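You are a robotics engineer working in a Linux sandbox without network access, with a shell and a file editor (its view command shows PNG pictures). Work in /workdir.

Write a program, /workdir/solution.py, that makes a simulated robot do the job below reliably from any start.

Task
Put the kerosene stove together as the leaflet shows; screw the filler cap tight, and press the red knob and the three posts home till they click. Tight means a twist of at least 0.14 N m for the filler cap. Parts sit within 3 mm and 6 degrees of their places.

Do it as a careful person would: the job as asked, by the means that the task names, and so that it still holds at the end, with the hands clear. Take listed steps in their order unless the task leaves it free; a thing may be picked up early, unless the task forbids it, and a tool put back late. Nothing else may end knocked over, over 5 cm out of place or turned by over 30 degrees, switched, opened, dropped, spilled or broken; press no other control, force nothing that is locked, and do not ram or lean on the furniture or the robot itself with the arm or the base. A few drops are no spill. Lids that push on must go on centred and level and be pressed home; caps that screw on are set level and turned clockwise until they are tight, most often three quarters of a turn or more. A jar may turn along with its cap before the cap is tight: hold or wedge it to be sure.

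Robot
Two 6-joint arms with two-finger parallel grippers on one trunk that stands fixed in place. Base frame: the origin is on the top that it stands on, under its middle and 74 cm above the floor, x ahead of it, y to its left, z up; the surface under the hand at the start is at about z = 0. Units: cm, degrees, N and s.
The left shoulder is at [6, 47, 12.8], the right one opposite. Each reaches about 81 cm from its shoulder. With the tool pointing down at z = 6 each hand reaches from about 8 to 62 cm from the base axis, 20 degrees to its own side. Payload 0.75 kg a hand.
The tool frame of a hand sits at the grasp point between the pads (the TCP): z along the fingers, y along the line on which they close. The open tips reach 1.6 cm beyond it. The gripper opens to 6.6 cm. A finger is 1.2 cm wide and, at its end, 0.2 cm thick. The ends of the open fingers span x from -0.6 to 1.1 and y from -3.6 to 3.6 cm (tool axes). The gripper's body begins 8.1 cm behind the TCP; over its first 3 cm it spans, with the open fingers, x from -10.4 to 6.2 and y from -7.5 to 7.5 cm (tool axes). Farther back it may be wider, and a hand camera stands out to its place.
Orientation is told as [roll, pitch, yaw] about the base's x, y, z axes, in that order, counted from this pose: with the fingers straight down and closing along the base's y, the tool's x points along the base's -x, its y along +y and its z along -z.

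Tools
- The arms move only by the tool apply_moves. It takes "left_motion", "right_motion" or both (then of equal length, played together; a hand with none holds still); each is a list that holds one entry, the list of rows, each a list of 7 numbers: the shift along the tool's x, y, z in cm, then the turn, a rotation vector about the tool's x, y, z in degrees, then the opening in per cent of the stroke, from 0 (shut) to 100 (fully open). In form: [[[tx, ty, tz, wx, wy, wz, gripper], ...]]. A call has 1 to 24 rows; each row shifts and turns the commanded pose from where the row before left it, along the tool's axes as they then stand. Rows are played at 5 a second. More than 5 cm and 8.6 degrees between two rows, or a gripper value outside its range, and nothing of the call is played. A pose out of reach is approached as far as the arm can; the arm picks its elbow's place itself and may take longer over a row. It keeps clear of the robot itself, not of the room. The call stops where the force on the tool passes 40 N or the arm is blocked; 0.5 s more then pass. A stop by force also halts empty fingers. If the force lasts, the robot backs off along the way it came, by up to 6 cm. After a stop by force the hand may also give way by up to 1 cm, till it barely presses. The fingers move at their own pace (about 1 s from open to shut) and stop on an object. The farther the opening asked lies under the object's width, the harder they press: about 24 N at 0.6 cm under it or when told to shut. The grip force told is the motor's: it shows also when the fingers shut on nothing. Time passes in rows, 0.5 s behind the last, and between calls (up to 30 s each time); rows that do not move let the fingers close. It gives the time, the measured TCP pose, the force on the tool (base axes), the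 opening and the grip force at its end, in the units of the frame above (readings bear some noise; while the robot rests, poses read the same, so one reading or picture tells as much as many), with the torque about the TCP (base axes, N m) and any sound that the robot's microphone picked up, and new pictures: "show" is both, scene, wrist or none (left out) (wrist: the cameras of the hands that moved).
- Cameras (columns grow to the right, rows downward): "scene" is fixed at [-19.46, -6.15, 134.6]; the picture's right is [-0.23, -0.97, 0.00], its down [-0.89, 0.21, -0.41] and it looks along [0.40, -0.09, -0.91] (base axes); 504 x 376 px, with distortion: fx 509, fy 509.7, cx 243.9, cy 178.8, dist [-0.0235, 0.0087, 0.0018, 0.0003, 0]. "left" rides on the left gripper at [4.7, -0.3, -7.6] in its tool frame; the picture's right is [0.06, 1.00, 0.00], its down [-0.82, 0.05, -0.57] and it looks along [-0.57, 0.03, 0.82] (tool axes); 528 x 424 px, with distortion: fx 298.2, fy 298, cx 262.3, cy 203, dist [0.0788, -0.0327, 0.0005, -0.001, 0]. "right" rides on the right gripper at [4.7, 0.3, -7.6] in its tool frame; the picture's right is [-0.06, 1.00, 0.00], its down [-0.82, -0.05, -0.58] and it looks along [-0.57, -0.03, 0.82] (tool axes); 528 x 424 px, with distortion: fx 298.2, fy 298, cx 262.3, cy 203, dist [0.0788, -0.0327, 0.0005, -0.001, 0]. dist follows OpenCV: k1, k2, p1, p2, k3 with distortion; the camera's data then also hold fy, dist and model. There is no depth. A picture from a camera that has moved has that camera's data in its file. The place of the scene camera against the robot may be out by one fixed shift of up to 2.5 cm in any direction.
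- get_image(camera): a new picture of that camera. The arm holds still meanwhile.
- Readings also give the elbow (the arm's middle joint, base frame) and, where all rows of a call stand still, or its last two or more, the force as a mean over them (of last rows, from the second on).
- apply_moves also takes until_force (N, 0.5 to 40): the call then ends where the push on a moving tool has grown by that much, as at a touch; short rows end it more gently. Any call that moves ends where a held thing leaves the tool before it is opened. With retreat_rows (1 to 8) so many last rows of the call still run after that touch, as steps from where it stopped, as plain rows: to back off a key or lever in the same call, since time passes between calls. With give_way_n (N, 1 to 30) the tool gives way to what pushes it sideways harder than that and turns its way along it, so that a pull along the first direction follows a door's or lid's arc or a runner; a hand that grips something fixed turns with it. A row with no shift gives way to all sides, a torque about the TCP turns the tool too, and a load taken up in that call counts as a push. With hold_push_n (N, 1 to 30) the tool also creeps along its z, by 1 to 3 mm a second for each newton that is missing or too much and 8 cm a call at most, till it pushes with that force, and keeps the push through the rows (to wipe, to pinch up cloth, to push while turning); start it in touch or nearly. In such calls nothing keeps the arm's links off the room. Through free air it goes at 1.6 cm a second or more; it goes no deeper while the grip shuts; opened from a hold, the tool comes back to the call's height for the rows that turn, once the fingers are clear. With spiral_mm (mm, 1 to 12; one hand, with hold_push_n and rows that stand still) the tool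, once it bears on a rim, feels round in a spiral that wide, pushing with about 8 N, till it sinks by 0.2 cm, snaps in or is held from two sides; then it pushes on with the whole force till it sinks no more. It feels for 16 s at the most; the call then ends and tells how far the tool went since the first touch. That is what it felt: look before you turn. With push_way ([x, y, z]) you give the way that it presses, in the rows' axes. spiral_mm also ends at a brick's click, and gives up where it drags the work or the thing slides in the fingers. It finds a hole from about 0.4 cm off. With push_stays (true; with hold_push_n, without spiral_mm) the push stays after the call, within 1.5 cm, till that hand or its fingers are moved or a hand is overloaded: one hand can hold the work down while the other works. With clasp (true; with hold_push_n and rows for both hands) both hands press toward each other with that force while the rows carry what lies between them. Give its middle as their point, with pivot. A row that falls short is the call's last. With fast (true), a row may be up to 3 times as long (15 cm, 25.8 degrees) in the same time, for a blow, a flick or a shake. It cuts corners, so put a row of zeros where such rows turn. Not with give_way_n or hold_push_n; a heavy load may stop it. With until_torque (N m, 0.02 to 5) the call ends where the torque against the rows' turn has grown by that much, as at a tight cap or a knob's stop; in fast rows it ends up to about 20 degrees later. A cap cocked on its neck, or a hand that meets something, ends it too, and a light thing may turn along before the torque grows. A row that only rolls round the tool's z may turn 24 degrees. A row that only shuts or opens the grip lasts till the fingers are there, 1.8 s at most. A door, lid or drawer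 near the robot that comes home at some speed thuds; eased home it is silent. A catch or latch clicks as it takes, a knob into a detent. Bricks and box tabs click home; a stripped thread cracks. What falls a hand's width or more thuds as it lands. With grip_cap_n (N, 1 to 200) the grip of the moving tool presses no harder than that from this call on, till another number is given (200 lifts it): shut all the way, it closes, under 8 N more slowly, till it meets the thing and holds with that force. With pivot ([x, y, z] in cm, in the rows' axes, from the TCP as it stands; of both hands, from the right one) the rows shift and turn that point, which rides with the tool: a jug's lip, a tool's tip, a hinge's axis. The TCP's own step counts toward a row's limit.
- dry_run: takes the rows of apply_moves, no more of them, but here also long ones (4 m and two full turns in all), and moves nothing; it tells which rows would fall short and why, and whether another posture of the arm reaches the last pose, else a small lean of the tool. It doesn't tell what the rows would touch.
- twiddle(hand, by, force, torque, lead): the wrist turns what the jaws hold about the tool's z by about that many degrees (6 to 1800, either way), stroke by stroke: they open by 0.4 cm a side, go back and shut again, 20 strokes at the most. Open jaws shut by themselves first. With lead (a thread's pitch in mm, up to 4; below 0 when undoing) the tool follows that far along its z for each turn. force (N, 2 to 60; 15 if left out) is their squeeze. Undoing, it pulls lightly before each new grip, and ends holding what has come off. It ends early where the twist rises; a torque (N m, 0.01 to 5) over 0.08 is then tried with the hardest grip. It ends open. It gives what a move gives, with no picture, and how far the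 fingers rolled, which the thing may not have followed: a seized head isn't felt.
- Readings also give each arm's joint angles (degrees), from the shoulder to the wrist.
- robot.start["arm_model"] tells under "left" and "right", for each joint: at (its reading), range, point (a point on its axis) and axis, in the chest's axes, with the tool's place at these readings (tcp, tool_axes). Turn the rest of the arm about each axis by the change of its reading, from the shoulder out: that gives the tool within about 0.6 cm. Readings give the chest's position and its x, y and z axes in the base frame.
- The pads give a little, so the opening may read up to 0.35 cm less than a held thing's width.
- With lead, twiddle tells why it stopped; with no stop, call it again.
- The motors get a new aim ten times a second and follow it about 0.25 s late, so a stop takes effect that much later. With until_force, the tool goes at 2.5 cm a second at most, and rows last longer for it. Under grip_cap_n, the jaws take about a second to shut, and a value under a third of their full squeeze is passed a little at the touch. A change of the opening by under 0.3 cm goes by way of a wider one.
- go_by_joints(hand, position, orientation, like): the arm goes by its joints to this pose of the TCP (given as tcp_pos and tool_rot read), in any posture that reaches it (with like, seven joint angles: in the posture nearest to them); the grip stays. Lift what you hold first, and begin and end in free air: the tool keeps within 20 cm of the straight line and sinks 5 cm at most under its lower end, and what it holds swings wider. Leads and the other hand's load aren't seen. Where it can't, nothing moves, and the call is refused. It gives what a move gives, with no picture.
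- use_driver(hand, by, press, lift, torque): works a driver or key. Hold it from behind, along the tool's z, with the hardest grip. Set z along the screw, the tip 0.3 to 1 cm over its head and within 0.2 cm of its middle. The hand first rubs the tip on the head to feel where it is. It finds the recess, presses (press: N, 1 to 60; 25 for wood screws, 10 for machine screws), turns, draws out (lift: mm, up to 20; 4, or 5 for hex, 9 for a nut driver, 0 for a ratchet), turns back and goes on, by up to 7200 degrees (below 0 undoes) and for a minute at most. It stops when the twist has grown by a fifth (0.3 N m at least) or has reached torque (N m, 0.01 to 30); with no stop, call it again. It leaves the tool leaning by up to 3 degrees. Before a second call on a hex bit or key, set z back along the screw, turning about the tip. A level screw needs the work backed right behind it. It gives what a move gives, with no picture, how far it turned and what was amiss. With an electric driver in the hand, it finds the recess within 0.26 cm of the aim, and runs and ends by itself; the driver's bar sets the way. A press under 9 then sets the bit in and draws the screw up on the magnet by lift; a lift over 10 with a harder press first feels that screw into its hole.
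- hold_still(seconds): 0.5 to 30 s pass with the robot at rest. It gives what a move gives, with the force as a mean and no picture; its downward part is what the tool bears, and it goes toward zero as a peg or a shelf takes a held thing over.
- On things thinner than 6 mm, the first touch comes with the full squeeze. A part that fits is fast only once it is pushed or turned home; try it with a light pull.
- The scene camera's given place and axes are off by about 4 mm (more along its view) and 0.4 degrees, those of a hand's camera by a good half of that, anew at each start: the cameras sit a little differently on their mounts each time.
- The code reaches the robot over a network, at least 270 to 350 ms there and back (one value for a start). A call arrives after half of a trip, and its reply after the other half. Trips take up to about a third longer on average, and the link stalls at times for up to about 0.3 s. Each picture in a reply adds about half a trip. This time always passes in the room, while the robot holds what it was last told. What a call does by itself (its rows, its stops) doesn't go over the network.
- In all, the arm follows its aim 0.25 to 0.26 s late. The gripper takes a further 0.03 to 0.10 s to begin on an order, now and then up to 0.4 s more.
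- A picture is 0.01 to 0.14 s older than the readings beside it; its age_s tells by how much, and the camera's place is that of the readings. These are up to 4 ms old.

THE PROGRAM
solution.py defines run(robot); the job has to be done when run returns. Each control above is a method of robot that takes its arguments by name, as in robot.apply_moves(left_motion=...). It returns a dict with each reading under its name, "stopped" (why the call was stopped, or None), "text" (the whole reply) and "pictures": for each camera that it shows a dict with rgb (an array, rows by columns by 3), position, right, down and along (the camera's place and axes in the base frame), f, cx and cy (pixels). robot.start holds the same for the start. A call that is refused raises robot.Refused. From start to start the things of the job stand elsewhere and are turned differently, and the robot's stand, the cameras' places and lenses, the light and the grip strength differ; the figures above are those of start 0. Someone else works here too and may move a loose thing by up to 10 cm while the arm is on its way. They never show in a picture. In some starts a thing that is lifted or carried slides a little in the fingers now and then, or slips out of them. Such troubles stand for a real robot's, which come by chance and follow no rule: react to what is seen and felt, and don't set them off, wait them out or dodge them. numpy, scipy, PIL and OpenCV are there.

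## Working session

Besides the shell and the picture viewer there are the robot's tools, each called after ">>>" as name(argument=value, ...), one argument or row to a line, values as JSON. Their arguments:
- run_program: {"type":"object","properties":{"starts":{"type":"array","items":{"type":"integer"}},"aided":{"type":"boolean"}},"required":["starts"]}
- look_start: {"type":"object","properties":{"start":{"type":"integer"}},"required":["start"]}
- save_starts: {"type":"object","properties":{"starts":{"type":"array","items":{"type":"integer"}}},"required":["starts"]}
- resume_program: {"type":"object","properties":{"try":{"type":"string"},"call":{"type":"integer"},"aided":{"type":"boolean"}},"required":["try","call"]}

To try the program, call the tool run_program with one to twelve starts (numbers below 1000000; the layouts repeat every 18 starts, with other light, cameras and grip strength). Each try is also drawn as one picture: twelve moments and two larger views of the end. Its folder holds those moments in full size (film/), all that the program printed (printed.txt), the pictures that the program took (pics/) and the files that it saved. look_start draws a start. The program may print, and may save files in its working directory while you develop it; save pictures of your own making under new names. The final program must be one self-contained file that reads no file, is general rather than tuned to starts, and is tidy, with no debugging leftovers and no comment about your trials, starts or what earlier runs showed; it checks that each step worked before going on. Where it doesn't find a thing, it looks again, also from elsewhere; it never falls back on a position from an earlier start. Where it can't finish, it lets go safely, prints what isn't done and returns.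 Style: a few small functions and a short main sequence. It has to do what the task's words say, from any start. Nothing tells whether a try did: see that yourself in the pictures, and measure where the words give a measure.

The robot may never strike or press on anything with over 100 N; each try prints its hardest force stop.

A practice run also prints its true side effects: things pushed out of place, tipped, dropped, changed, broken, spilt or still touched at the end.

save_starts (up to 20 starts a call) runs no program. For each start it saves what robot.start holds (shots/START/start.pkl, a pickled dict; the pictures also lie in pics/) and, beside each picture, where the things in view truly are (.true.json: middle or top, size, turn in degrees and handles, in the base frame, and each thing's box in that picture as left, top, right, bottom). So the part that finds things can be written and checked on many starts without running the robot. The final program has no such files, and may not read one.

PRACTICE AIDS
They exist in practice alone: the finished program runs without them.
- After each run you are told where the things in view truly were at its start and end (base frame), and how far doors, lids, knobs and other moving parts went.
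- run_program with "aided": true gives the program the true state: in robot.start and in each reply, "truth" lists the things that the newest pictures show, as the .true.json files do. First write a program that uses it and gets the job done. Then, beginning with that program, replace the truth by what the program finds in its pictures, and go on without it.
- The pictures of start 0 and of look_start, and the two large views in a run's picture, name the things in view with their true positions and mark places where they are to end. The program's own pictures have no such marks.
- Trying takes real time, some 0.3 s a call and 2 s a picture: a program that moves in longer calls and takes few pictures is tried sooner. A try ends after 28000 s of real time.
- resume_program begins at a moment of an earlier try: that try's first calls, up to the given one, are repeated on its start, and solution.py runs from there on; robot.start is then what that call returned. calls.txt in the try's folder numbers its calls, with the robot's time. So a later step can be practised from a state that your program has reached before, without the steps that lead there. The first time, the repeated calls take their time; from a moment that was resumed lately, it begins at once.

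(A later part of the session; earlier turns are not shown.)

```bash
cd /workdir && sed -n 1210,1720p solution.py
```

```text
    raise Trouble(f"the {part.name} was not found")
# ---------------------------------------------------------------- picking

NEAR, FAR = 13, 58  # from the arm's base; beyond these a part may have to be brought into reach first


def backed_off(tool, distance, frame=np.eye(4)):
    """A pose of the tool drawn back, halfway between along itself and up in a frame."""
    way = frame[:3, 2] - tool[:3, 2]
    return pose(*distance * way / norm(way)) @ tool


def sight_rack(job, view):
    """Measures the rack. Its pattern repeats, so places farther off are tried too."""
    near, far = (search([view], job.full_rack(), job.rack.pose, radius, (-4, 0, 4)) for radius in (2, 10))
    found = far if evidence(far) > 1.25 * evidence(near) and far.score > near.score else near
    job.rack.lost = found.score < CLEAR
    if job.rack.lost:
        raise Trouble("the rack is not where it was")
    job.rack.pose = upright(found.pose, 0)
    return found.pose


def sight_in_rack(job, view, part):
    """Measures a tube or a post in its hole. It may lean there."""
    rack = sight_rack(job, view)
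    guess = rack @ part.hole @ pose(rz=heading(part.pose) - heading(rack))
    spread, others = (0.05, 0.05, 0.03, 1.5, 1.5, 0.1), [(job.full_rack(part), rack)]
    found = fit([view], part.shape, guess, spread, others)
    if found.score < CLEAR:
        leaning = [guess @ pose(0, 0, 0, *angles) for angles in grid(10, 2)]
        starts = likeliest([view], part.shape, leaning, np.zeros((1, 3)), others, 0.5)[:6]
        found = max([found, *(fit([view], part.shape, start, spread, others) for start in starts)], key=score_of)
    return found


def sight_loose(job, view, part):
    """Measures a part outside the rack. On the stove it may sit high or askew, and after a fall upside down."""
    aloft = stands(part.pose) and part.pose[2, 3] > 1
    radius, spread = (0.7, (0.5, 0.5, 0.3, 2, 2, 3)) if aloft else (2.5, AT_REST)
    angles = (-8, -4, 0, 4, 8) if part.symmetry or lies(part.pose) else (0,)
    guess = search([view], part.shape, part.pose, radius, angles, job.things(part), spread).pose
    ends = [guess, guess @ part.shape.end_for_end()] if part.may_flip() and not lies(guess) else [guess]
    return max((refit([view], part.shape, T, spread, job.things(part), pivot=part.shape.footing(T))
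                for T in ends), key=firm_evidence)


def sight(job, arm, part):
    """Measures a part from close by."""
    view = arm.look()
    found = sight_loose(job, view, part) if part.hole is None else sight_in_rack(job, view, part)
    moved = norm((found.pose - part.pose)[:3, 3]) > 2 or stands(found.pose) != stands(part.pose)
    part.lost = found.score < CLEAR
    part.pose, part.hole = (part.pose, None) if part.lost else (found.pose, part.hole)
    if part.lost or moved:
        raise Trouble(f"the {part.name} is not where it was")


def approach(job, arm, part, options):
    """Goes near a part for the first grip that has room, passing over some after failures. Returns that grip."""
    first = 2 * max(part.failures - 1, 0)
    for _, grip, start in options[first:] + options[:first]:
        with suppress(OutOfReach):
            goal = arm.solve(backed_off(start @ grip, 6, np.eye(4) if part.toppled() else start))
            spare = pose(*-arm.outward(start) / norm(arm.outward(start)) / (1 + part.failures), -0.3)
            if travel(job, arm, goal, beyond=arm.straight(spare @ start @ grip, 3, goal)):
                part.pose = start
                return grip
    return None


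def grasp(job, arm, part, options):
    """Takes a part and lifts it. Returns whether it was in reach."""
    grip = approach(job, arm, part, options)
    if grip is None:
        return False
    sight(job, arm, part)
    tool = part.pose @ grip
    near = backed_off(tool, 3, np.eye(4) if part.toppled() else part.pose)
    arm.line(near, opening=gape(part), until_force=14)
    arm.learn_sag(arm.solve(near, arm.q))
    arm.line(tool, pace=1, until_force=14)
    arm.grip(0)
    if not arm.holds(part):
        part.hole = part.hole if tilt(part.pose) < 5 else None
        arm.grip(gape(part))
        raise Trouble(f"the fingers missed the {part.name}")
    held = inv(arm.tool()) @ part.pose
    arm.load, arm.held = part, pose(y=-(held @ grip @ PAD)[1, 3]) @ held
    outward = arm.outward(part.pose)
    arm.line(pose(*outward * max(NEAR / norm(outward) - 1, 0), 4) @ arm.tool(), pace=1)
    return True


def measure_load(arm, view, others=()):
    """Finds from a picture how the part sits in the fingers, also after it has slid down or swung."""
    part, guess, pad = arm.load, arm.load_pose(), upright(arm.tool() @ PAD)
    view = view.unmasked() if part.slim() else view
    shape, slide = (HELD_POST, 3) if part.name == "post" else (part.shape, 1.3)
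    axis, loose = ((0, 0, 0.25), (0.1, 0.05, 1, 1, 2, 3)) if part.offset else ((0, 1, 0), (0.3, 0.05, 1, 1, 15, 1.5))
    swung = [pad @ pose(0, 0, 0, *np.multiply(axis, angle)) @ inv(pad) @ guess for angle in range(-16, 17, 2)]
    starts = likeliest([view], shape, swung, np.outer(np.arange(-1, slide, 0.1), (0, 0, -1)), others, 0.25)
    pivot = inv(guess) @ pad
    kept = fit([view], shape, guess, (0.15, 0.05, 0.2, 1, 3, 2), others, guess, pivot, (6, 4, 3, 2, 1.5, 1, 1))
    slid = max((fit([view], shape, guess, loose, others, start, pivot) for start in starts[:8]),
               key=lambda found: found.score - norm(between(pad, found.pose @ pivot) / (15, 50, 30, 450, 400, 450)))
    found = slid if slid.score > kept.score + 0.06 else kept
    arm.held = inv(arm.tool()) @ found.pose


def release(arm):
    """Opens the fingers, and draws them up and back to where the camera sees the part."""
    part, tool = arm.load, arm.tool()
    part.pose, arm.load = arm.load_pose(), None
    arm.grip(part.width + 0.7)
    arm.line(raised(arm.tool(), 3.2))
    arm.line(backed_off(tool, 7), opening=STROKE)


def set_down(job, arm, place):
    """Lowers the held part till something bears it, and lets go."""
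    place = turns(job, arm, arm.load, place, inv(arm.held), gape(arm.load))[0][1]
    go(job, arm, arm.solve(raised(place, 4) @ inv(arm.held)))
    arm.load.hole = None
    measure_load(arm, arm.look())
    arm.line(raised(place, 0.8) @ inv(arm.held))
    for height in np.arange(0.3, -1.3, -0.3):
        arm.line(raised(place, height) @ inv(arm.held))
        if arm.reply[arm.side + "_force"][2] > 5:
            break
    part = arm.load
    release(arm)
    part.pose = pose(*(part.pose - place)[:2, 3]) @ place


def free_spots(job, part, arm):
    """Places on the table with room for a part, those first that this arm and the right arm reach best."""
    spots, obstacles = TABLE[::4, ::4].reshape(-1, 3), job.obstacles(part)
    room = np.array([norm(obstacles[:, :2] - spot[:2], axis=1).min() for spot in spots]) - part.shape.size()[0]
    reach = [norm(spots[:, :2] - hand.points[0, :2], axis=1) for hand in (job.right, arm)]
    cost = np.maximum(reach[0] - 45, 0) ** 2 + np.maximum(reach[1] - 50, 0) ** 2 + 15 * np.maximum(9 - room, 0) ** 2
    return [pose(*spots[i]) for i in np.argsort(cost)
            if room[i] > 3 and 15 < spots[i, 0] < 52 and -60 < spots[i, 1] < 20]


def put_down(job, arm):
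    """Puts what the hand holds, if anything, on a free spot, the way up that it is."""
    for spot in free_spots(job, arm.load, arm)[:40:4] if arm.load else ():
        with suppress(Trouble):
            if arm.load:
                up = arm.load.shape.footing(arm.load_pose())
                set_down(job, arm, spot @ pose(rz=heading(arm.load_pose() @ up)) @ inv(up))


def park(job, arm):
    put_down(job, arm)
    go(job, arm, PARKED)


def move(job, arm, part, places, limit=np.inf):
    """Puts a part on the easiest of some places, under a limit to the cost. Returns whether there was one."""
    plans = [([option for option in grip_options(job, arm, part, place) if option[0] < limit], place)
             for place in places]
    for options, place in sorted((plan for plan in plans if plan[0]), key=lambda plan: plan[0][0][0]):
        if grasp(job, arm, part, options):
            set_down(job, arm, place)
            return True
    return False


def pass_over(job, part):
    """The left arm puts a part, the way up that it is, where the right arm can take it."""
    go(job, job.right, PARKED)
    if not job.left.calibrated:
        calibrate(job, job.left, job.rack)
    rests = [pose(rz=angle) @ inv(part.shape.footing(part.pose))
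             for angle in (range(0, 360, 60) if lies(part.pose) else [0])]
    move(job, job.left, part, [spot @ rest for spot in free_spots(job, part, job.left)[:12:3] for rest in rests])
    go(job, job.left, PARKED)


def stand_up(job, part):
    """Stands up a fallen part by quarter turns. A short one goes on the tank, which leaves the gripper room."""
    arm, spots = job.right, free_spots(job, part, job.right)[:24:3]
    on_tank = [job.tank.pose @ place for place in around(8.1, (270, 210, 0, 90), 5)]
    places = on_tank if part.shape.size()[1] < 6 else spots
    if not lies(part.pose):
        move(job, arm, part, [place @ part.shape.on_side(angle)
                              for place in on_tank for angle in range(0, 360, 45)], 20)
    if lies(part.pose) and not move(job, arm, part, places, 12):
        grip, _ = next(righting_grips(part))
        beds = [spot @ part.shape.on_side(angle) for spot in spots for angle in range(0, 360, 45)]
        move(job, arm, part, sorted(beds, key=lambda bed: turns(job, arm, part, bed, grip, gape(part))[0][0])[:6])
        move(job, arm, part, places)
    if not stands(part.pose):
        raise Trouble(f"the {part.name} lies where the fingers cannot take it")


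def uncover(job, part):
    """Takes off what lies over a loose part that has to be fitted anew."""
    for other in job.stack()[::-1] if part.bearer else ():
        if job.parts.index(other) > job.parts.index(part):
            other.placed = False
            move(job, job.right, other, free_spots(job, other, job.right)[:12:3])


def fetch(job, part):
    """Gets a part into the right hand."""
    uncover(job, part)
    arm, seat = job.right, job.tank.pose @ part.seat
    if part.hole is not None:
        part.pose = job.rack.pose @ part.hole
    elif norm(arm.outward(part.pose)) > FAR and not any(cost < 7 for cost, _, _ in grip_options(job, arm, part, seat)):
        pass_over(job, part)
    if part.toppled():
        stand_up(job, part)
    elif norm(arm.outward(part.pose)) < NEAR:
        move(job, arm, part, free_spots(job, part, arm)[:6:3])
    if not grasp(job, arm, part, grip_options(job, arm, part, seat)):
        part.lost, part.misses = True, part.misses + 1
        raise Trouble(f"the {part.name} is out of reach")


# ---------------------------------------------------------------- fitting

TIGHT = 0.14    # N m
PITCH = 0.18    # of the cap's thread
ATTEMPTS, SEARCHES = 20, 3     # for each part
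AIMS = [(-0.04, 0), (-0.09, -0.04), (-0.04, 0.05), (0.03, -0.04), (-0.16, -0.08), (0.05, 0.08)]   # by attempt


def find_stove(job, view, part, at):
    """The pose of the stove as a picture shows it beside a part that stands or hangs at a pose."""
    stove, others, spread = job.stove(part), [(part.shape, at)], (0.2, 0.2, 0.08, 0.15, 0.15, 0.7)
    found = fit([view], stove, job.tank.pose, spread, others)
    if found.points < 80:
        return job.tank.pose
    for angles in ((0,), (-6, -3, 3, 6)):
        moved = search([view], stove, job.tank.pose, 2, angles, others, spread)
        found = moved if evidence(moved) > 1.25 * evidence(found) and moved.score > found.score else found
        if found.score > 0.4:
            break
    job.tank.lost = found.score < CLEAR
    if job.tank.lost:
        raise Trouble("the stove is not where it was")
    job.tank.pose = upright(found.pose, 0)
    return found.pose


def trim(arm, seat):
    """Brings the held part over its seat by the wrist alone, whose joints have the least friction."""
    def miss(q):
        now = arm.tool(q) @ arm.held
        return np.r_[(seat - now)[:2, 3], 0.05 * between(now, seat)[5]]
    for _ in range(6):
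        if norm(miss(arm.q)) < 0.06:
            break
        slopes = np.transpose([miss(arm.q) - miss(arm.q + step) for step in np.eye(6)[3:]])
        step = np.linalg.solve(slopes.T @ slopes + 1e-4 * np.eye(3), slopes.T @ miss(arm.q))
        arm.play([arm.q + np.r_[0, 0, 0, np.clip(0.8 * step, -2, 2)]])


def bring_over(job, arm):
    """Carries the held part over its seat, turned to suit. The plate would hide the tubes, so it looks first."""
    part = arm.load
    for cost, seat in turns(job, arm, part, job.tank.pose @ part.seat, inv(arm.held), part.width + 0.7)[:6]:
        part.seat, above = inv(job.tank.pose) @ seat, pose(z=headroom(job, part))
        with suppress(OutOfReach):
            if part.name == "plate" and travel(job, arm, arm.solve(raised(above @ seat, 4) @ inv(arm.held) @ pose(9))):
                find_stove(job, arm.look(), part, arm.load_pose())
            if cost < np.inf and travel(job, arm, arm.solve(above @ job.tank.pose @ part.seat @ inv(arm.held))):
                return
    raise Trouble(f"the {part.name} cannot be brought to its seat")


def hover(job, arm):
    """Brings the held part, level, to just above its seat. Returns the seat."""
    part = arm.load
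    bring_over(job, arm)
    part.shift, part.hole = (part.bearer or part).shift, None
    for gap in (2.0, 0.45, 0.45, 0.45):
        view = arm.look()
        measure_load(arm, view, [(job.stove(), job.tank.pose)])
        seat = upright(find_stove(job, view, part, arm.load_pose()) @ part.rest())
        miss = between(raised(seat, part.depth + 0.45), arm.load_pose())
        if (abs(miss) < (0.35, 0.35, 0.35, 1.2, 1.2, 2)).all():
            break
        goal = raised(seat, part.depth + gap) @ inv(arm.held)
        arm.line(goal)
        arm.learn_sag(arm.solve(goal, arm.q))
    return seat


def lower(arm, seat, height, push=0.0):
    """Takes the held part straight down to a height over its seat. Returns where it is held up, if it is."""
    arm.line(pose(*(raised(seat, height) - arm.load_pose())[:3, 3]) @ arm.tool(), pace=0.4, push=push)
    reached = (arm.load_pose() - seat)[2, 3]
    return reached if arm.reply[arm.side + "_force"][2] > 4.5 or reached > height + 0.35 else -np.inf


def press_home(arm, seat):
    lower(arm, seat, 0, push=4)
    for force in range(8, 21, 3):
        if "snap" not in arm.heard:
            arm.press(force)
    if "snap" not in arm.heard:
        raise Trouble(f"the {arm.load.name} has not clicked")


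def lay_loosely(arm, aim, axis):
    """Centres a part on the tank's axis without bearing down on it, which would shift those below."""
    trim(arm, aim)
    if lower(arm, aim, 0.15) > 0.33:
        raise Trouble(f"the {arm.load.name} has not gone home")
    trim(arm, axis)


def put_on(job, arm):
    """Seats the held part and lets go of it. Each new attempt aims a little differently."""
    part = arm.load
    seat = hover(job, arm)
    aim, arm.heard = seat @ pose(*AIMS[part.failures % len(AIMS)]), ""
    trim(arm, aim)
    if part.depth > 0.8 and lower(arm, aim, part.depth - 0.55) > part.depth - 0.35:
        raise Trouble(f"the {part.name} has caught on a rim")
    if part.clicks:
        press_home(arm, seat)
    elif part.bearer:
        lay_loosely(arm, aim, seat @ inv(part.rest()) @ part.seat)
    else:
        if part.depth > 0.8:
            lower(arm, seat, 0.3)
            trim(arm, seat)
        if lower(arm, seat, -0.1, push=1) > 0.33:
            raise Trouble(f"the {part.name} has not gone home")
    part.placed = True
    release(arm)


def measure_shift(job, view, part, stove):
    """Measures how far a loose part lies from the tank's axis. Returns the pose of the tank itself."""
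    loose = [other for other in job.parts if other.placed and other.bearer]
    covers = [(other.shape, stove @ other.rest()) for other in loose]
    tank = fit([view], job.stove(*loose), stove, (0.3, 0.3, 0.2, 0.5, 0.5, 2), covers).pose
    found = fit([view], part.shape, stove @ part.rest(), (0.15, 0.15, 0.05, 0.2, 0.2, 0.5), [(job.stove(part), tank)])
    job.tank.pose, part.shift = upright(tank, 0), (inv(tank) @ found.pose)[:2, 3]
    return tank


def is_seated(job, view, part):
    """Measures a part that should stand in its seat."""
    stove = find_stove(job, view, part, job.tank.pose @ part.seat)
    if part.bearer:
        stove = measure_shift(job, view, part, stove)
    seat = stove @ part.seat
    found = fit([view], part.shape, seat, (0.15, 0.15, 0.3, 2, 2, 2), [(job.stove(part), stove)],
                reaches=(8, 6, 4, 3, 2, 1, 1))
    miss = between(seat, found.pose)
    part.pose, part.lost = found.pose, found.score < CLEAR
    return not part.lost and norm(miss[:2]) < 0.25 and miss[2] < 0.35 and norm(miss[3:5]) < 3


def check(job, arm, part):
    """Looks whether a part stands in its seat, from other sides too if it doesn't seem to."""
    point, distance = (pose(z=9), 26) if part.bearer else (raised(part.seat, part.level), 18)
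    for azimuth in (0, -45, 45):
        view = None
        if azimuth or part.bearer:
            with suppress(Trouble):
                view = go_and_look(job, arm, (job.tank.pose @ point)[:3, 3], distance, azimuth, 10)
        if is_seated(job, view or arm.look(), part):
            return
    part.placed = False
    raise Trouble(f"the {part.name} does not sit in its place")


def cap_grip(arm, cap, wrist, height=0.0):
    """The joint angles at which the fingers are round the cap, with the wrist turned about so far."""
    middle = apply(cap.pose, (0, 0, cap.level + height))
    x, y = middle[:2] - arm.points[0, :2]
    return arm.solve(pose(*middle, rz=np.degrees(np.arctan2(y, x)) - wrist) @ DOWN @ inv(PAD))


def sweep(arm, cap, start, end, height=0.0, push=0.0):
    """Turns the fingers about the cap's axis. Returns the torque against a clockwise turn at the end."""
    wrists = np.linspace(start, end, abs(end - start) // 8 + 2)[1:]
    arm.play([cap_grip(arm, cap, wrist, height) for wrist in wrists], rest=2, push=push)
    return arm.reply[arm.side + "_moment"][2]


def centre_on(arm, cap):
    """Measures the cap between the open fingers, and brings them to its middle."""
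    found = search([arm.look()], cap.shape, cap.pose, 0.6, spread=(0.3, 0.3, 0.15, 0.3, 0.3, 1))
    if found.score < CLEAR:
        raise Trouble("the cap is not between the fingers")
    cap.pose, cap.seat[2, 3] = upright(found.pose), found.pose[2, 3]
    for _ in range(3):
        miss = between(arm.tool(cap_grip(arm, cap, -140)), arm.tool())
        if norm(miss[:2]) > 0.12:
            arm.play([cap_grip(arm, cap, -140)])


def stroke(arm, cap, friction):
    """Grips the cap and turns it, step by step. Returns whether the twist has risen and then stayed high."""
    centre_on(arm, cap)
    arm.grip(0)
    high = [False] * 3
    for wrist in range(-125, 165, 15):
        high.append(sweep(arm, cap, wrist - 15, wrist, push=3) > friction + TIGHT)
        fast = high[-4] and any(high[-3:])
        if fast:
            break
        if not any(high):
            cap.turned, cap.pose = cap.turned + 15, raised(cap.pose, -PITCH * 15 / 360)
    if fast and cap.turned < 200:
        sweep(arm, cap, wrist, -165)
        arm.grip(cap.width + 1.4)
        cap.turned, cap.placed = 0, False
        raise Trouble("the cap has jammed")
    arm.grip(cap.width + 1.4)
    if not fast:
        sweep(arm, cap, wrist, -140, 0.1)
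    return fast


def screw_tight(job, arm, cap):
    go(job, arm, cap_grip(arm, cap, -165, 3))
    friction = np.mean([sweep(arm, cap, wrist, wrist + 8, 3) for wrist in (-164, -156, -148)])
    arm.line(arm.tool(cap_grip(arm, cap, -140)), pace=0.8, opening=cap.width + 1.4)
    tight = any(stroke(arm, cap, friction) for _ in range(8))
    arm.line(raised(arm.tool(), 6), opening=STROKE)
    if not tight:
        raise Trouble("the cap has not come tight")
    cap.seat[2, 3] = 5.3
    check(job, arm, cap)


# ---------------------------------------------------------------- the job

def draw_back(arm):
    """Lifts a hand out of whatever it was doing. It keeps its load, and lets go of anything else."""
    with suppress(Trouble):
        if not arm.load:
            arm.grip(arm.width + 0.7)
    with suppress(Trouble):
        if arm.tool()[2, 3] < 22:
            arm.line(raised(arm.tool(), 4), pace=1)
        if not arm.load:
            arm.grip(STROKE)


def locate(job, part):
    """Looks over the table if the stove or the part has to be looked for."""
    needed = [thing for thing in job.shapes() if thing in (job.tank, part if part.hole is None else job.rack)]
    if part in needed and part.lost and part.pose is not None:
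        seek(job, part)
    elif any(thing.lost for thing in needed):
        survey(job)
    for thing in needed:
        if thing.pose is None:
            raise Trouble(f"the {thing.name} was not found")


def recover(job, part):
    """Gets the hands clear after a step has not worked. Now and then it puts the part down, for a new grip."""
    draw_back(job.right)
    if job.left.load or abs(job.left.q - PARKED).max() > 5:
        draw_back(job.left)
        park(job, job.left)
    if job.right.load is not part or part.failures % len(AIMS) == 0 or not stands(job.right.load_pose()):
        put_down(job, job.right)


def assemble(job, part):
    """Fits one part and checks it. It tries again where a step has not worked."""
    arm = job.right
    while True:
        try:
            locate(job, part)
            if not part.placed:
                if not arm.load:
                    fetch(job, part)
                put_on(job, arm)
            check(job, arm, part)
            if part.name == "cap":
                screw_tight(job, arm, part)
            return
        except Trouble as trouble:
            part.failures += 1
            if part.failures == ATTEMPTS or part.misses == SEARCHES:
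                raise
            recover(job, part)


def run(robot):
    job = Job(robot)
    to_do = list(job.parts)
    try:
        park(job, job.left)
        while to_do:
            assemble(job, to_do[0])
            part = to_do.pop(0)
            if part.fell:
                part.fell, to_do = False, job.stack() + to_do
    except (Trouble, robot.Refused) as trouble:
        print(f"Stopped: {trouble}. Not fitted: {', '.join(part.name for part in to_do)}.")
    for arm in (job.left, job.right):
        with suppress(Trouble, robot.Refused):
            draw_back(arm)
            park(job, arm)
```

```bash
cd /workdir && sed -n 400,830p solution.py
```

```text
def refit(views, shape, guess, spread, others=(), **options):
    """The best fit from starts all round a guess: a single one may settle on the wrong side of a rim."""
    return max((fit(views, shape, guess, spread, others, pose(*shift) @ guess, **options)
                for shift in grid(0.3, 0.3)), key=score_of)


def support(views, shape, T, shifts, others=(), pitch=0.5):
    """How well the views bear out each shift of a shape. What only one of them shows counts for less."""
    strength, share = sum((view.votes(shape, T, shifts, others, pitch) for view in views), np.zeros((2, len(shifts))))
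    return strength / (share + min(0.25 * len(views), 1) + 1e-9)


def likeliest(views, shape, poses, shifts, others, pitch):
    """Each pose with its best shift, those first that the views bear out best."""
    scores = np.array([support(views, shape, T, shifts, others, pitch) for T in poses])
    return [pose(*shifts[np.argmax(scores[i])]) @ poses[i] for i in np.argsort(-scores.max(1))]


def search(views, shape, guess, radius, turns=(0,), others=(), spread=AT_REST):
    """The best fit of a shape among level shifts and turns of a guess."""
    shifts = grid(radius, max(0.012 * min(norm(view.pose[:3, 3] - guess[:3, 3]) for view in views), radius / 25))
    up = shape.footing(guess)
    starts = likeliest(views, shape, [guess @ up @ pose(rz=angle) @ inv(up) for angle in turns],
                       shifts, others, 0.5 + radius / 10)
    return max((fit(views, shape, start, spread, others, pivot=up) for start in starts[:3]), key=score_of)


# ---------------------------------------------------------------- arms

JOINTS = [0, 1, 3, 4, 5, 6]
FRICTION = np.array([0.27, 0.45, 0.52, 0.18, 0.2, 0.25])   # how far each joint trails its command
YIELD = 0.115                                              # how far a joint gives to 1 N at a lever of 1 cm a degree
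STROKE = 6.59
LEAN_BACK, STRETCH = -50, 22    # limits of the shoulder, since no camera sees behind the elbow, and of the elbow


class Arm:
    """One arm: its joints, where its tool and camera truly are, and moves that allow for sag and friction."""

    def __init__(self, robot, side):
        self.robot, self.side = robot, side
        model, chest = robot.start["arm_model"][side], np.array(robot.start["chest position"])
        self.zero, self.limits, points, axes = (np.array(model[k], float)[JOINTS]
                                                for k in ("at", "range", "point", "axis"))
        self.limits[1:3, 0] = LEAN_BACK, STRETCH
        self.points, self.axes = points + chest, axes / norm(axes, axis=1, keepdims=True)
        self.twists = np.array([np.r_[np.c_[np.cross(np.eye(3), a), np.cross(p, a)], np.zeros((1, 4))]
                                for p, a in zip(self.points, self.axes)])
        self.home = pose(*(model["tcp"] + chest))
        self.home[:3, :3] = Rotation.from_matrix(np.transpose(model["tool_axes"])).as_matrix()
        self.errors = np.zeros(12)      # of the joints' zeros, then of the hand's mount
        self.base = np.eye(4)           # brings what this arm sees into line with the other
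        self.sag = np.array([0, 0.7, 0.55, 0, 0.05, 0])
        self.opening, self.heard = STROKE, ""
        self.load, self.held = None, None   # the part in the fingers, and its pose in the tool frame
        self.read(robot.start)
        view = View(robot.start["pictures"][side])
        self.camera_mount, self.tool_mount = inv(self.reading) @ view.pose, np.eye(4)
        self.find_fingers(view)
        self.command, self.adrift, self.calibrated = self.reading, True, False

    def links(self, q):
        angles = np.radians(q - self.zero)[:, None, None]
        turns = np.eye(4) + np.sin(angles) * self.twists + (1 - np.cos(angles)) * self.twists @ self.twists
        return list(accumulate(turns, np.matmul))

    def forward(self, q):
        return self.links(q)[-1] @ self.home

    def slopes(self, q):
        """How the tool shifts and turns with each joint."""
        links = self.links(q)
        axes = np.array([link[:3, :3] @ axis for link, axis in zip(links, self.axes)])
        levers = (links[-1] @ self.home)[:3, 3] - [apply(link, point) for link, point in zip(links, self.points)]
        return np.c_[np.radians(np.cross(axes, levers)), axes].T

    def inverse(self, T, q):
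        for _ in range(25):
            now, slopes = self.forward(q), self.slopes(q)
            miss = np.r_[T[:3, 3] - now[:3, 3], now[:3, :3] @ between(now, T)[3:]]
            if abs(miss).max() < 1e-3:
                return q
            step = np.linalg.solve(slopes.T @ slopes + 1e-5 * np.eye(6), slopes.T @ miss)
            q = q + step * min(1, 40 / abs(step).max())
        raise OutOfReach("a pose is out of reach")

    def hand(self, q, errors=None):
        errors = self.errors if errors is None else errors
        return self.base @ self.forward(q + errors[:6]) @ pose(*errors[6:])

    def tool(self, q=None):
        return self.hand(self.q if q is None else q) @ self.tool_mount

    def solve(self, tool, near=None):
        """The joint readings at which the fingers truly are at this pose."""
        T = inv(self.base) @ tool @ inv(pose(*self.errors[6:]) @ self.tool_mount)
        if near is None:
            x, y, _ = apply(T, (0, 0, -20)) - self.points[1]
            q = self.inverse(T, np.array([self.axes[0, 2] * np.degrees(np.arctan2(y, x)), 10, 80, 0, 80, 0]))
            q[5] = (q[5] + 180) % 360 - 180
        else:
            q = self.inverse(T, near + self.errors[:6])
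        q = q - self.errors[:6]
        if (q < self.limits[:, 0] + 2).any() or (q > self.limits[:, 1] - 2).any():
            raise OutOfReach("a pose is beyond a joint's range")
        return q

    def outward(self, T):
        """The way from the arm's base to a pose, in plan."""
        return T[:2, 3] - self.points[0, :2]

    def read(self, reply):
        self.reply, self.width = reply, reply[self.side + "_width"]
        self.reading = pose(*reply[self.side + "_tcp_pos"]) @ DOWN
        turn = Rotation.from_euler("xyz", reply[self.side + "_tool_rot"], degrees=True)
        self.reading[:3, :3] = turn.as_matrix() @ DOWN[:3, :3]
        self.q = np.array(reply[self.side + "_joint angles"], float)[JOINTS]
        with suppress(OutOfReach):
            self.q = self.inverse(self.reading, self.q)

    def find_fingers(self, view):
        """Measures where the fingers are against the camera."""
        guess = view.pose @ inv(self.camera_mount)
        self.tool_mount = inv(guess) @ refit([view], finger_edges(self.width), guess, [0.3] * 6,
                                             reaches=(6, 4, 3, 2, 1, 1)).pose

    def look(self):
        self.play([], show="wrist")
        view = View(self.reply["pictures"][self.side])
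        view.q, view.pose = self.q, self.hand(self.q) @ self.camera_mount
        view.mask_fingers(self.tool(), self.width)
        return view

    def settle(self):
        """Sets the command anew, in free air, after the robot has changed it by itself."""
        self.command, self.adrift = self.forward(self.q - self.sag), False
        angles = Rotation.from_matrix((self.command @ DOWN)[:3, :3]).as_euler("xyz", degrees=True)
        self.read(self.robot.go_by_joints(hand=self.side, position=self.command[:3, 3].tolist(),
                                          orientation=angles.tolist()))

    def allows(self, path):
        """Whether the robot can follow a path without meeting itself."""
        poses = [self.command] + [self.forward(q - self.sag) for q in path[::-(len(path) // 24 + 1)][::-1]]
        rows = [[*between(a, b).tolist(), 100] for a, b in zip(poses, poses[1:])]
        return "short" not in self.robot.dry_run(**{self.side + "_motion": [rows]})["text"]

    def send(self, rows, **options):
        """Plays rows at the present opening. Returns whether they ran to their end."""
        for first in range(0, len(rows), 24):
            batch = np.round(rows[first:first + 24], 5).tolist()
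            motion = {self.side + "_motion": [[[*row, 100 * self.opening / STROKE] for row in batch]]}
            self.read(self.robot.apply_moves(**motion, **options))
            self.heard += str(self.reply.get("heard", ""))
            whole = not self.reply["stopped"] and "short by" not in self.reply["text"]
            self.command = reduce(np.matmul, [pose(*row) for row in batch], self.command) if whole else self.reading
            self.adrift |= not whole
            if self.load and not self.holds(self.load):
                part, self.load = self.load, None
                part.fall_from(self.load_pose())
                raise Trouble(f"the {part.name} has left the fingers")
            if not whole:
                return False
        return True

    def play(self, path, opening=None, rest=1, push=0.0, **options):
        """Leads the joints through a list of angles, a row for each, bearing down with so many newtons."""
        self.opening = self.opening if opening is None else min(opening, STROKE)
        command, rows = self.command, []
        for before, q in zip([self.q, *path], path):
            lead = FRICTION * np.clip((q - before) * len(path) / 0.12, -1, 1) - push * YIELD * self.slopes(q)[2]
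            aim = self.forward(q - self.sag + lead)
            for left in range(int(max(norm(between(command, aim).reshape(2, 3), axis=1) / (4.9, 8.5))), -1, -1):
                rows.append(between(command, aim) / (left + 1))
                command = command @ pose(*rows[-1])
        if not self.send(rows + [np.zeros(6)] * rest, **options):
            raise Trouble("the arm was stopped")

    def straight(self, goal, pace=2.0, q=None):
        """The joint angles along the straight way to a pose, so many cm apart."""
        path = [self.q if q is None else q]
        start = self.tool(path[0])
        way = between(start, goal)
        rows = int(max(norm(way[:3]) / pace, norm(way[3:]) / 6)) + 1
        for row in range(1, rows + 1):
            path.append(self.solve(start @ pose(*way * row / rows), path[-1]))
        return path[1:]

    def line(self, goal, pace=2.0, **options):
        self.play(self.straight(goal, pace), **options)

    def press(self, force):
        """Shifts the command till the motors bear straight down with so many newtons."""
        excess = np.subtract(self.reply[self.side + "_force"], (0, 0, force))
        aim = self.forward(self.inverse(self.command, self.q) + YIELD * excess @ self.slopes(self.q)[:3])
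        self.send([between(self.command, aim), *np.zeros((2, 6))])

    def grip(self, opening):
        """Shuts the fingers as the arm stands, or takes the strain off the arm and opens them."""
        self.play([self.q] if opening else [], opening, rest=5)

    def holds(self, part):
        return max(part.width - 0.5, 0.07) < self.width < part.width + 0.5

    def load_pose(self):
        return self.tool() @ self.held

    def learn_sag(self, goal):
        self.sag = self.sag + 0.35 * np.clip(self.q - goal, -1.5, 1.5)


# ---------------------------------------------------------------- parts

@dataclass(eq=False)
class Part:
    name: str
    shape: Shape
    seat: np.ndarray = None     # its place, in the tank's frame
    depth: float = 0.0          # from the first touch down to the seat
    width: float = 0.0          # between the fingers
    level: float = 0.0          # of the pads' middle, above the part's foot
    offset: float = 0.0         # of the grip from the part's axis
    phase: float = 0.0          # the turn from the part's y axis to the line on which the fingers close
    symmetry: int = 0           # the least turn that leaves it the same; 0 where it is round
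    clicks: bool = False
    bearer: "Part" = None       # what it lies on, where it lies loosely
    hole: np.ndarray = None     # its place in the rack
    pose: np.ndarray = None     # where it was last seen or held
    lost: bool = True           # whether it has to be looked for
    placed: bool = False        # whether it stands on the stove
    shift: tuple = (0, 0)       # of a loose part from the tank's axis
    turned: float = 0.0         # how far it has been screwed on
    fell: bool = False          # whether it may have knocked others
    failures: int = 0           # of any step
    misses: int = 0             # how often it was not found, or found out of reach

    def rest(self):
        """Where it stands on the stove, in the tank's frame."""
        return pose(*self.shift) @ self.seat

    def fall_from(self, T):
        """Notes where it has left the fingers. Just above its hole, it may well have dropped back in."""
        self.hole = self.hole if norm((T - self.pose)[:2, 3]) < 1.5 else None
        self.pose, self.lost, self.fell = T, True, True

    def slim(self):
        """Whether the fingers span the whole of it."""
        return self.shape.size()[0] < self.width / 2 + 0.1

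    def may_flip(self):
        """Whether it may have landed upside down."""
        return self.fell and self.shape.size()[1] < 2

    def toppled(self):
        """Whether it has to be stood up before the fingers can take it as they should."""
        return self.slim() and not stands(self.pose)


def all_parts(tank):
    """The parts in the leaflet's order."""
    plate = Part("plate", PLATE, pose(z=8.6), 1.5, 4.1, 1.5, phase=30, symmetry=60, bearer=tank)
    narrow = Part("narrow sleeve", sleeve(2.39, 2.12, 7.2), pose(z=8.88), 1.75, 4.8, 6.8, bearer=plate)
    return [Part("knob", KNOB, *around(7.9, [SPINDLE_ANGLE], 5.35), 1.05, 2.6, 1.25, clicks=True),
            Part("cap", CAP, *around(7.9, [NECK_ANGLE], 5.8), 0.45, 2.8, 1.25),
            *(Part("tube", TUBE, seat, 1.8, 1.2, 3.7, hole=hole)
              for seat, hole in zip(around(3.4, WICK_ANGLES, 5.0), TUBE_HOLES)),
            plate,
            Part("shield", sleeve(6.06, 5.85, 6), pose(z=8.88), 0.45, 0.2, 5.3, offset=5.93, bearer=plate),
            Part("wide sleeve", sleeve(4.61, 4.31, 7.2), pose(z=8.88), 0.35, 0.3, 6.5, offset=4.46, bearer=plate),
            narrow,
            Part("spreader", SPREADER, pose(z=15.45), 0.65, 1.6, 2.05, bearer=narrow),
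            *(Part("post", POST, seat, 1.2, 1.2, 11.1, clicks=True, hole=hole)
              for seat, hole in zip(around(8.1, (60, 300, 180), 5.0), POST_HOLES)),
            Part("ring", RING, pose(z=17.15), 1.15, 5.2, 1.5, offset=6.75, phase=-90, symmetry=120)]


class Job:
    """What is known of the table, and the arms that work on it."""

    def __init__(self, robot):
        self.right, self.left = Arm(robot, "right"), Arm(robot, "left")
        self.tank, self.rack = Part("tank", TANK, symmetry=360), Part("rack", RACK)
        self.parts = all_parts(self.tank)
        self.fence, self.far, self.side = np.zeros((0, 3)), 0, 0
        self.area = None    # two corners of the ground that the parts took up at first

    def stove(self, *without):
        return sum((part.shape.at(part.rest()) for part in self.parts if part.placed and part not in without), TANK)

    def stack(self):
        """The parts that lie loosely on the stove, from the bottom up."""
        return [part for part in self.parts if part.placed and part.seat[2, 3] > 8]

    def waiting(self, without=None):
        """The parts that are neither on the stove nor in a hand."""
        return [part for part in self.parts
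                if not part.placed and part not in (without, self.right.load, self.left.load)]

    def full_rack(self, without=None):
        return sum((part.shape.at(part.hole) for part in self.waiting(without) if part.hole is not None), RACK)

    def shapes(self, without=None):
        """The shape of each thing that stands on the table by itself."""
        loose = {part: part.shape for part in self.waiting(without) if part.hole is None}
        return {self.tank: self.stove(without), self.rack: self.full_rack(without), **loose}

    def things(self, without=None):
        """Shape and pose of all whose place is known."""
        return [(shape, thing.pose) for thing, shape in self.shapes(without).items() if not thing.lost]

    def obstacles(self, without=None):
        body = copies(ARM_BASE, [pose(*arm.points[0, :2]) for arm in (self.right, self.left)]) + rod(5, 0, 40)
        seen = [apply(thing.pose, shape.surface())
                for thing, shape in self.shapes(without).items() if thing.pose is not None]
        return np.vstack([self.fence, body.surface(), *seen])

    def fence_in(self):
        """Keeps the hands over the ground that the parts take up: walls and the leaflet stand beyond it."""
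        points = np.vstack([apply(T, shape.surface()) for shape, T in self.things()])
        self.area = self.area or (points.min(0) - (9, 2, 0), points.max(0) + (3, 4, 0))
        self.far, self.side = max(self.far, points[:, 0].max() + 3), min(self.side, points[:, 1].min() - 2)
        self.fence = np.array([(self.far + 0.2 * z, y, z) for y in range(-75, 40, 4) for z in range(2, 28, 4)]
                              + [(x, self.side, z) for x in range(0, 65, 4) for z in range(2, 45, 4)])


# ---------------------------------------------------------------- planning

PAD = pose(0.27, 0, 0.8)    # the middle of the pads, in the tool frame
PARKED = np.array([0, -3, 83, 0, 100, 0])


def clearance(arm, q, width, obstacles):
    """How far the arm is from the obstacles, and the gripper's body from the table."""
    tool, links = arm.tool(q), arm.links(q)
    local = apply(inv(tool), obstacles)
    local = local[norm(local, axis=1) < 26]
    corners = [(6.4, 0, -7.2), (-10.4, 0, -8.1), (0, -6, -8.1), (0, 6, -8.1), (0, -6, -20), (0, 6, -20)]
    gaps = [body_gap(local, width), 2.5 * finger_gap(local, width), apply(tool, corners)[:, 2]]
    elbow, wrist = apply(links[2], arm.points[2]), apply(links[4], arm.points[4])
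    for a, b in (((arm.points[1] + elbow) / 2, elbow), (elbow, wrist), (wrist, apply(tool, (0, 0, -13)))):
        along = np.clip((obstacles - a) @ (b - a) / norm(b - a) ** 2, 0, 1)
        gaps.append(norm(obstacles - a - np.outer(along, b - a), axis=1) - 3.5)
    return min(np.min(gap, initial=9) for gap in gaps)


def leeway(arm, q, obstacles):
    """How far the arm and what it holds are from the obstacles."""
    gap = clearance(arm, q, arm.opening, obstacles)
    if not arm.load:
        return gap
    radius, top = arm.load.shape.size()
    local = apply(inv(arm.tool(q) @ arm.held), obstacles)
    return min(gap, np.maximum(norm(local[:, :2], axis=1) - radius, abs(local[:, 2] - top / 2) - top / 2).min())


def strain(arm, tool, width, obstacles, headroom=4):
    """How awkward it is to work at a pose and above it: near things, stretched, folded or twisted."""
    try:
        q = arm.solve(tool)
        elbow = min(q[2], arm.solve(raised(tool, headroom), q)[2])
    except OutOfReach:
        return np.inf
    gap = clearance(arm, q, width, obstacles)
    room = norm(apply(tool, (-1, 0, -8.5))[:2] - arm.points[0, :2])
    bends = np.maximum([(60 - elbow) / 20, (q[2] - 145) / 10, (35 - q[4]) / 15,
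                        (abs(q[5]) - 130) / 25, (19 - room) / 1.5], 0)
    return np.inf if gap < -0.5 else 12 * np.exp(-gap / 0.9) + bends @ bends + abs(q[5]) / 200


def gape(part):
    """How far the fingers open to take a part. Where it has fallen, or on the stove, there is less room."""
    return min(part.width + (1.2 if part.toppled() or stands(part.pose) and part.pose[2, 3] > 8 else 1.8), STROKE)


def grips(part):
    """Poses of the tool in the part's frame, with what each one's lean costs. A post's foot has to stay in sight."""
    leans = range(-32, 41, 8) if stands(part.pose) else range(-60, 61, 12)
    for lean, flip in product(leans, (0, 180) if part.offset else (0,)):
        level = min(part.level, 2.3 / np.sin(np.radians(max(lean, 1)))) if part.name == "post" else part.level
        at = pose(rz=part.phase) @ pose(0, part.offset, level, rz=flip)
        yield at @ pose(ry=-lean) @ DOWN @ inv(PAD), ((lean - 8) / (20 if lean > 0 else 12)) ** 2
    if part.slim():
        yield pose(1, 0, part.level, ry=32) @ DOWN @ inv(PAD), 25   # the very tips get nearest to the arm's base


def righting_grips(part):
    """The same for a part that lies on its side or is upside down. The fingertips have to stay above the table."""
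    radius, top = part.shape.size()
    levels = np.arange(max(top - 1.2, 1.2), 1, -2.5) if lies(part.pose) else [top - 1.2]
    levels = sorted(levels, key=lambda level: abs(level - 7))
    for level, lean, flip in product(levels, (-30, -45, -20, -10, 0, 10, 20, 30), (0, 180)):
        at = pose(z=level, ry=-tilt(part.pose) - lean)
        cost = ((lean + 10) / 20) ** 2 + abs(level - levels[0]) / 1.5
        yield at @ DOWN @ pose(z=min(radius - 1.1, 0), rz=flip) @ inv(PAD), cost


def headroom(job, part):
    """The height over its seat at which a part is brought in."""
    return max(job.stove().size()[1] + 1.5 - part.seat[2, 3], part.depth + 3)


def turns(job, arm, part, place, grip, width):
    """The poses of a part that look the same at a place, with their costs, the easiest to reach and see first."""
    obstacles, stove, options = job.obstacles(part), job.stove().at(job.tank.pose), []
    on_stove = norm((job.tank.pose - place)[:2, 3]) < 9
    for angle in (0,) if lies(place) and part.slim() else range(0, 360, part.symmetry or 15):
        T = place @ pose(rz=angle)
        tool, inward = T @ grip, (job.tank.pose - T)[:2, 3]
        hidden = part.width < 3 and stove.hides(apply(T, [(0, 0, part.depth + 0.2)]),
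                                                apply(tool, arm.camera_mount[:3, 3]))[0]
        behind = max(inward @ tool[:2, 0], 0) * on_stove
        cost = strain(arm, tool, width, obstacles, headroom(job, part) if on_stove else 4)
        options.append((cost + 3 * hidden + 0.15 * behind, T))
    return sorted(options, key=lambda option: option[0])


def grip_options(job, arm, part, goal):
    """The ways to take a part from where it is to a goal, the easiest first: cost, grip and the part's pose."""
    options, ends = [], [part.pose]
    if part.name in ("shield", "wide sleeve") and not stands(part.pose):
        ends.append(part.pose @ part.shape.end_for_end())
    for (grip, cost), end in product(righting_grips(part) if part.toppled() else grips(part), ends):
        takes = turns(job, arm, part, end, grip, gape(part))[:4]
        if takes[0][0] < np.inf:
            put = turns(job, arm, part, goal, grip, part.width + 0.7)[0][0]
            options += [(cost + take + put, grip, start) for take, start in takes if take + put < np.inf]
    return sorted(options, key=lambda option: option[0])


def in_rows(path, pace=1.0):
    """Cuts a way through joint angles into steps of even length, a row for each."""
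```

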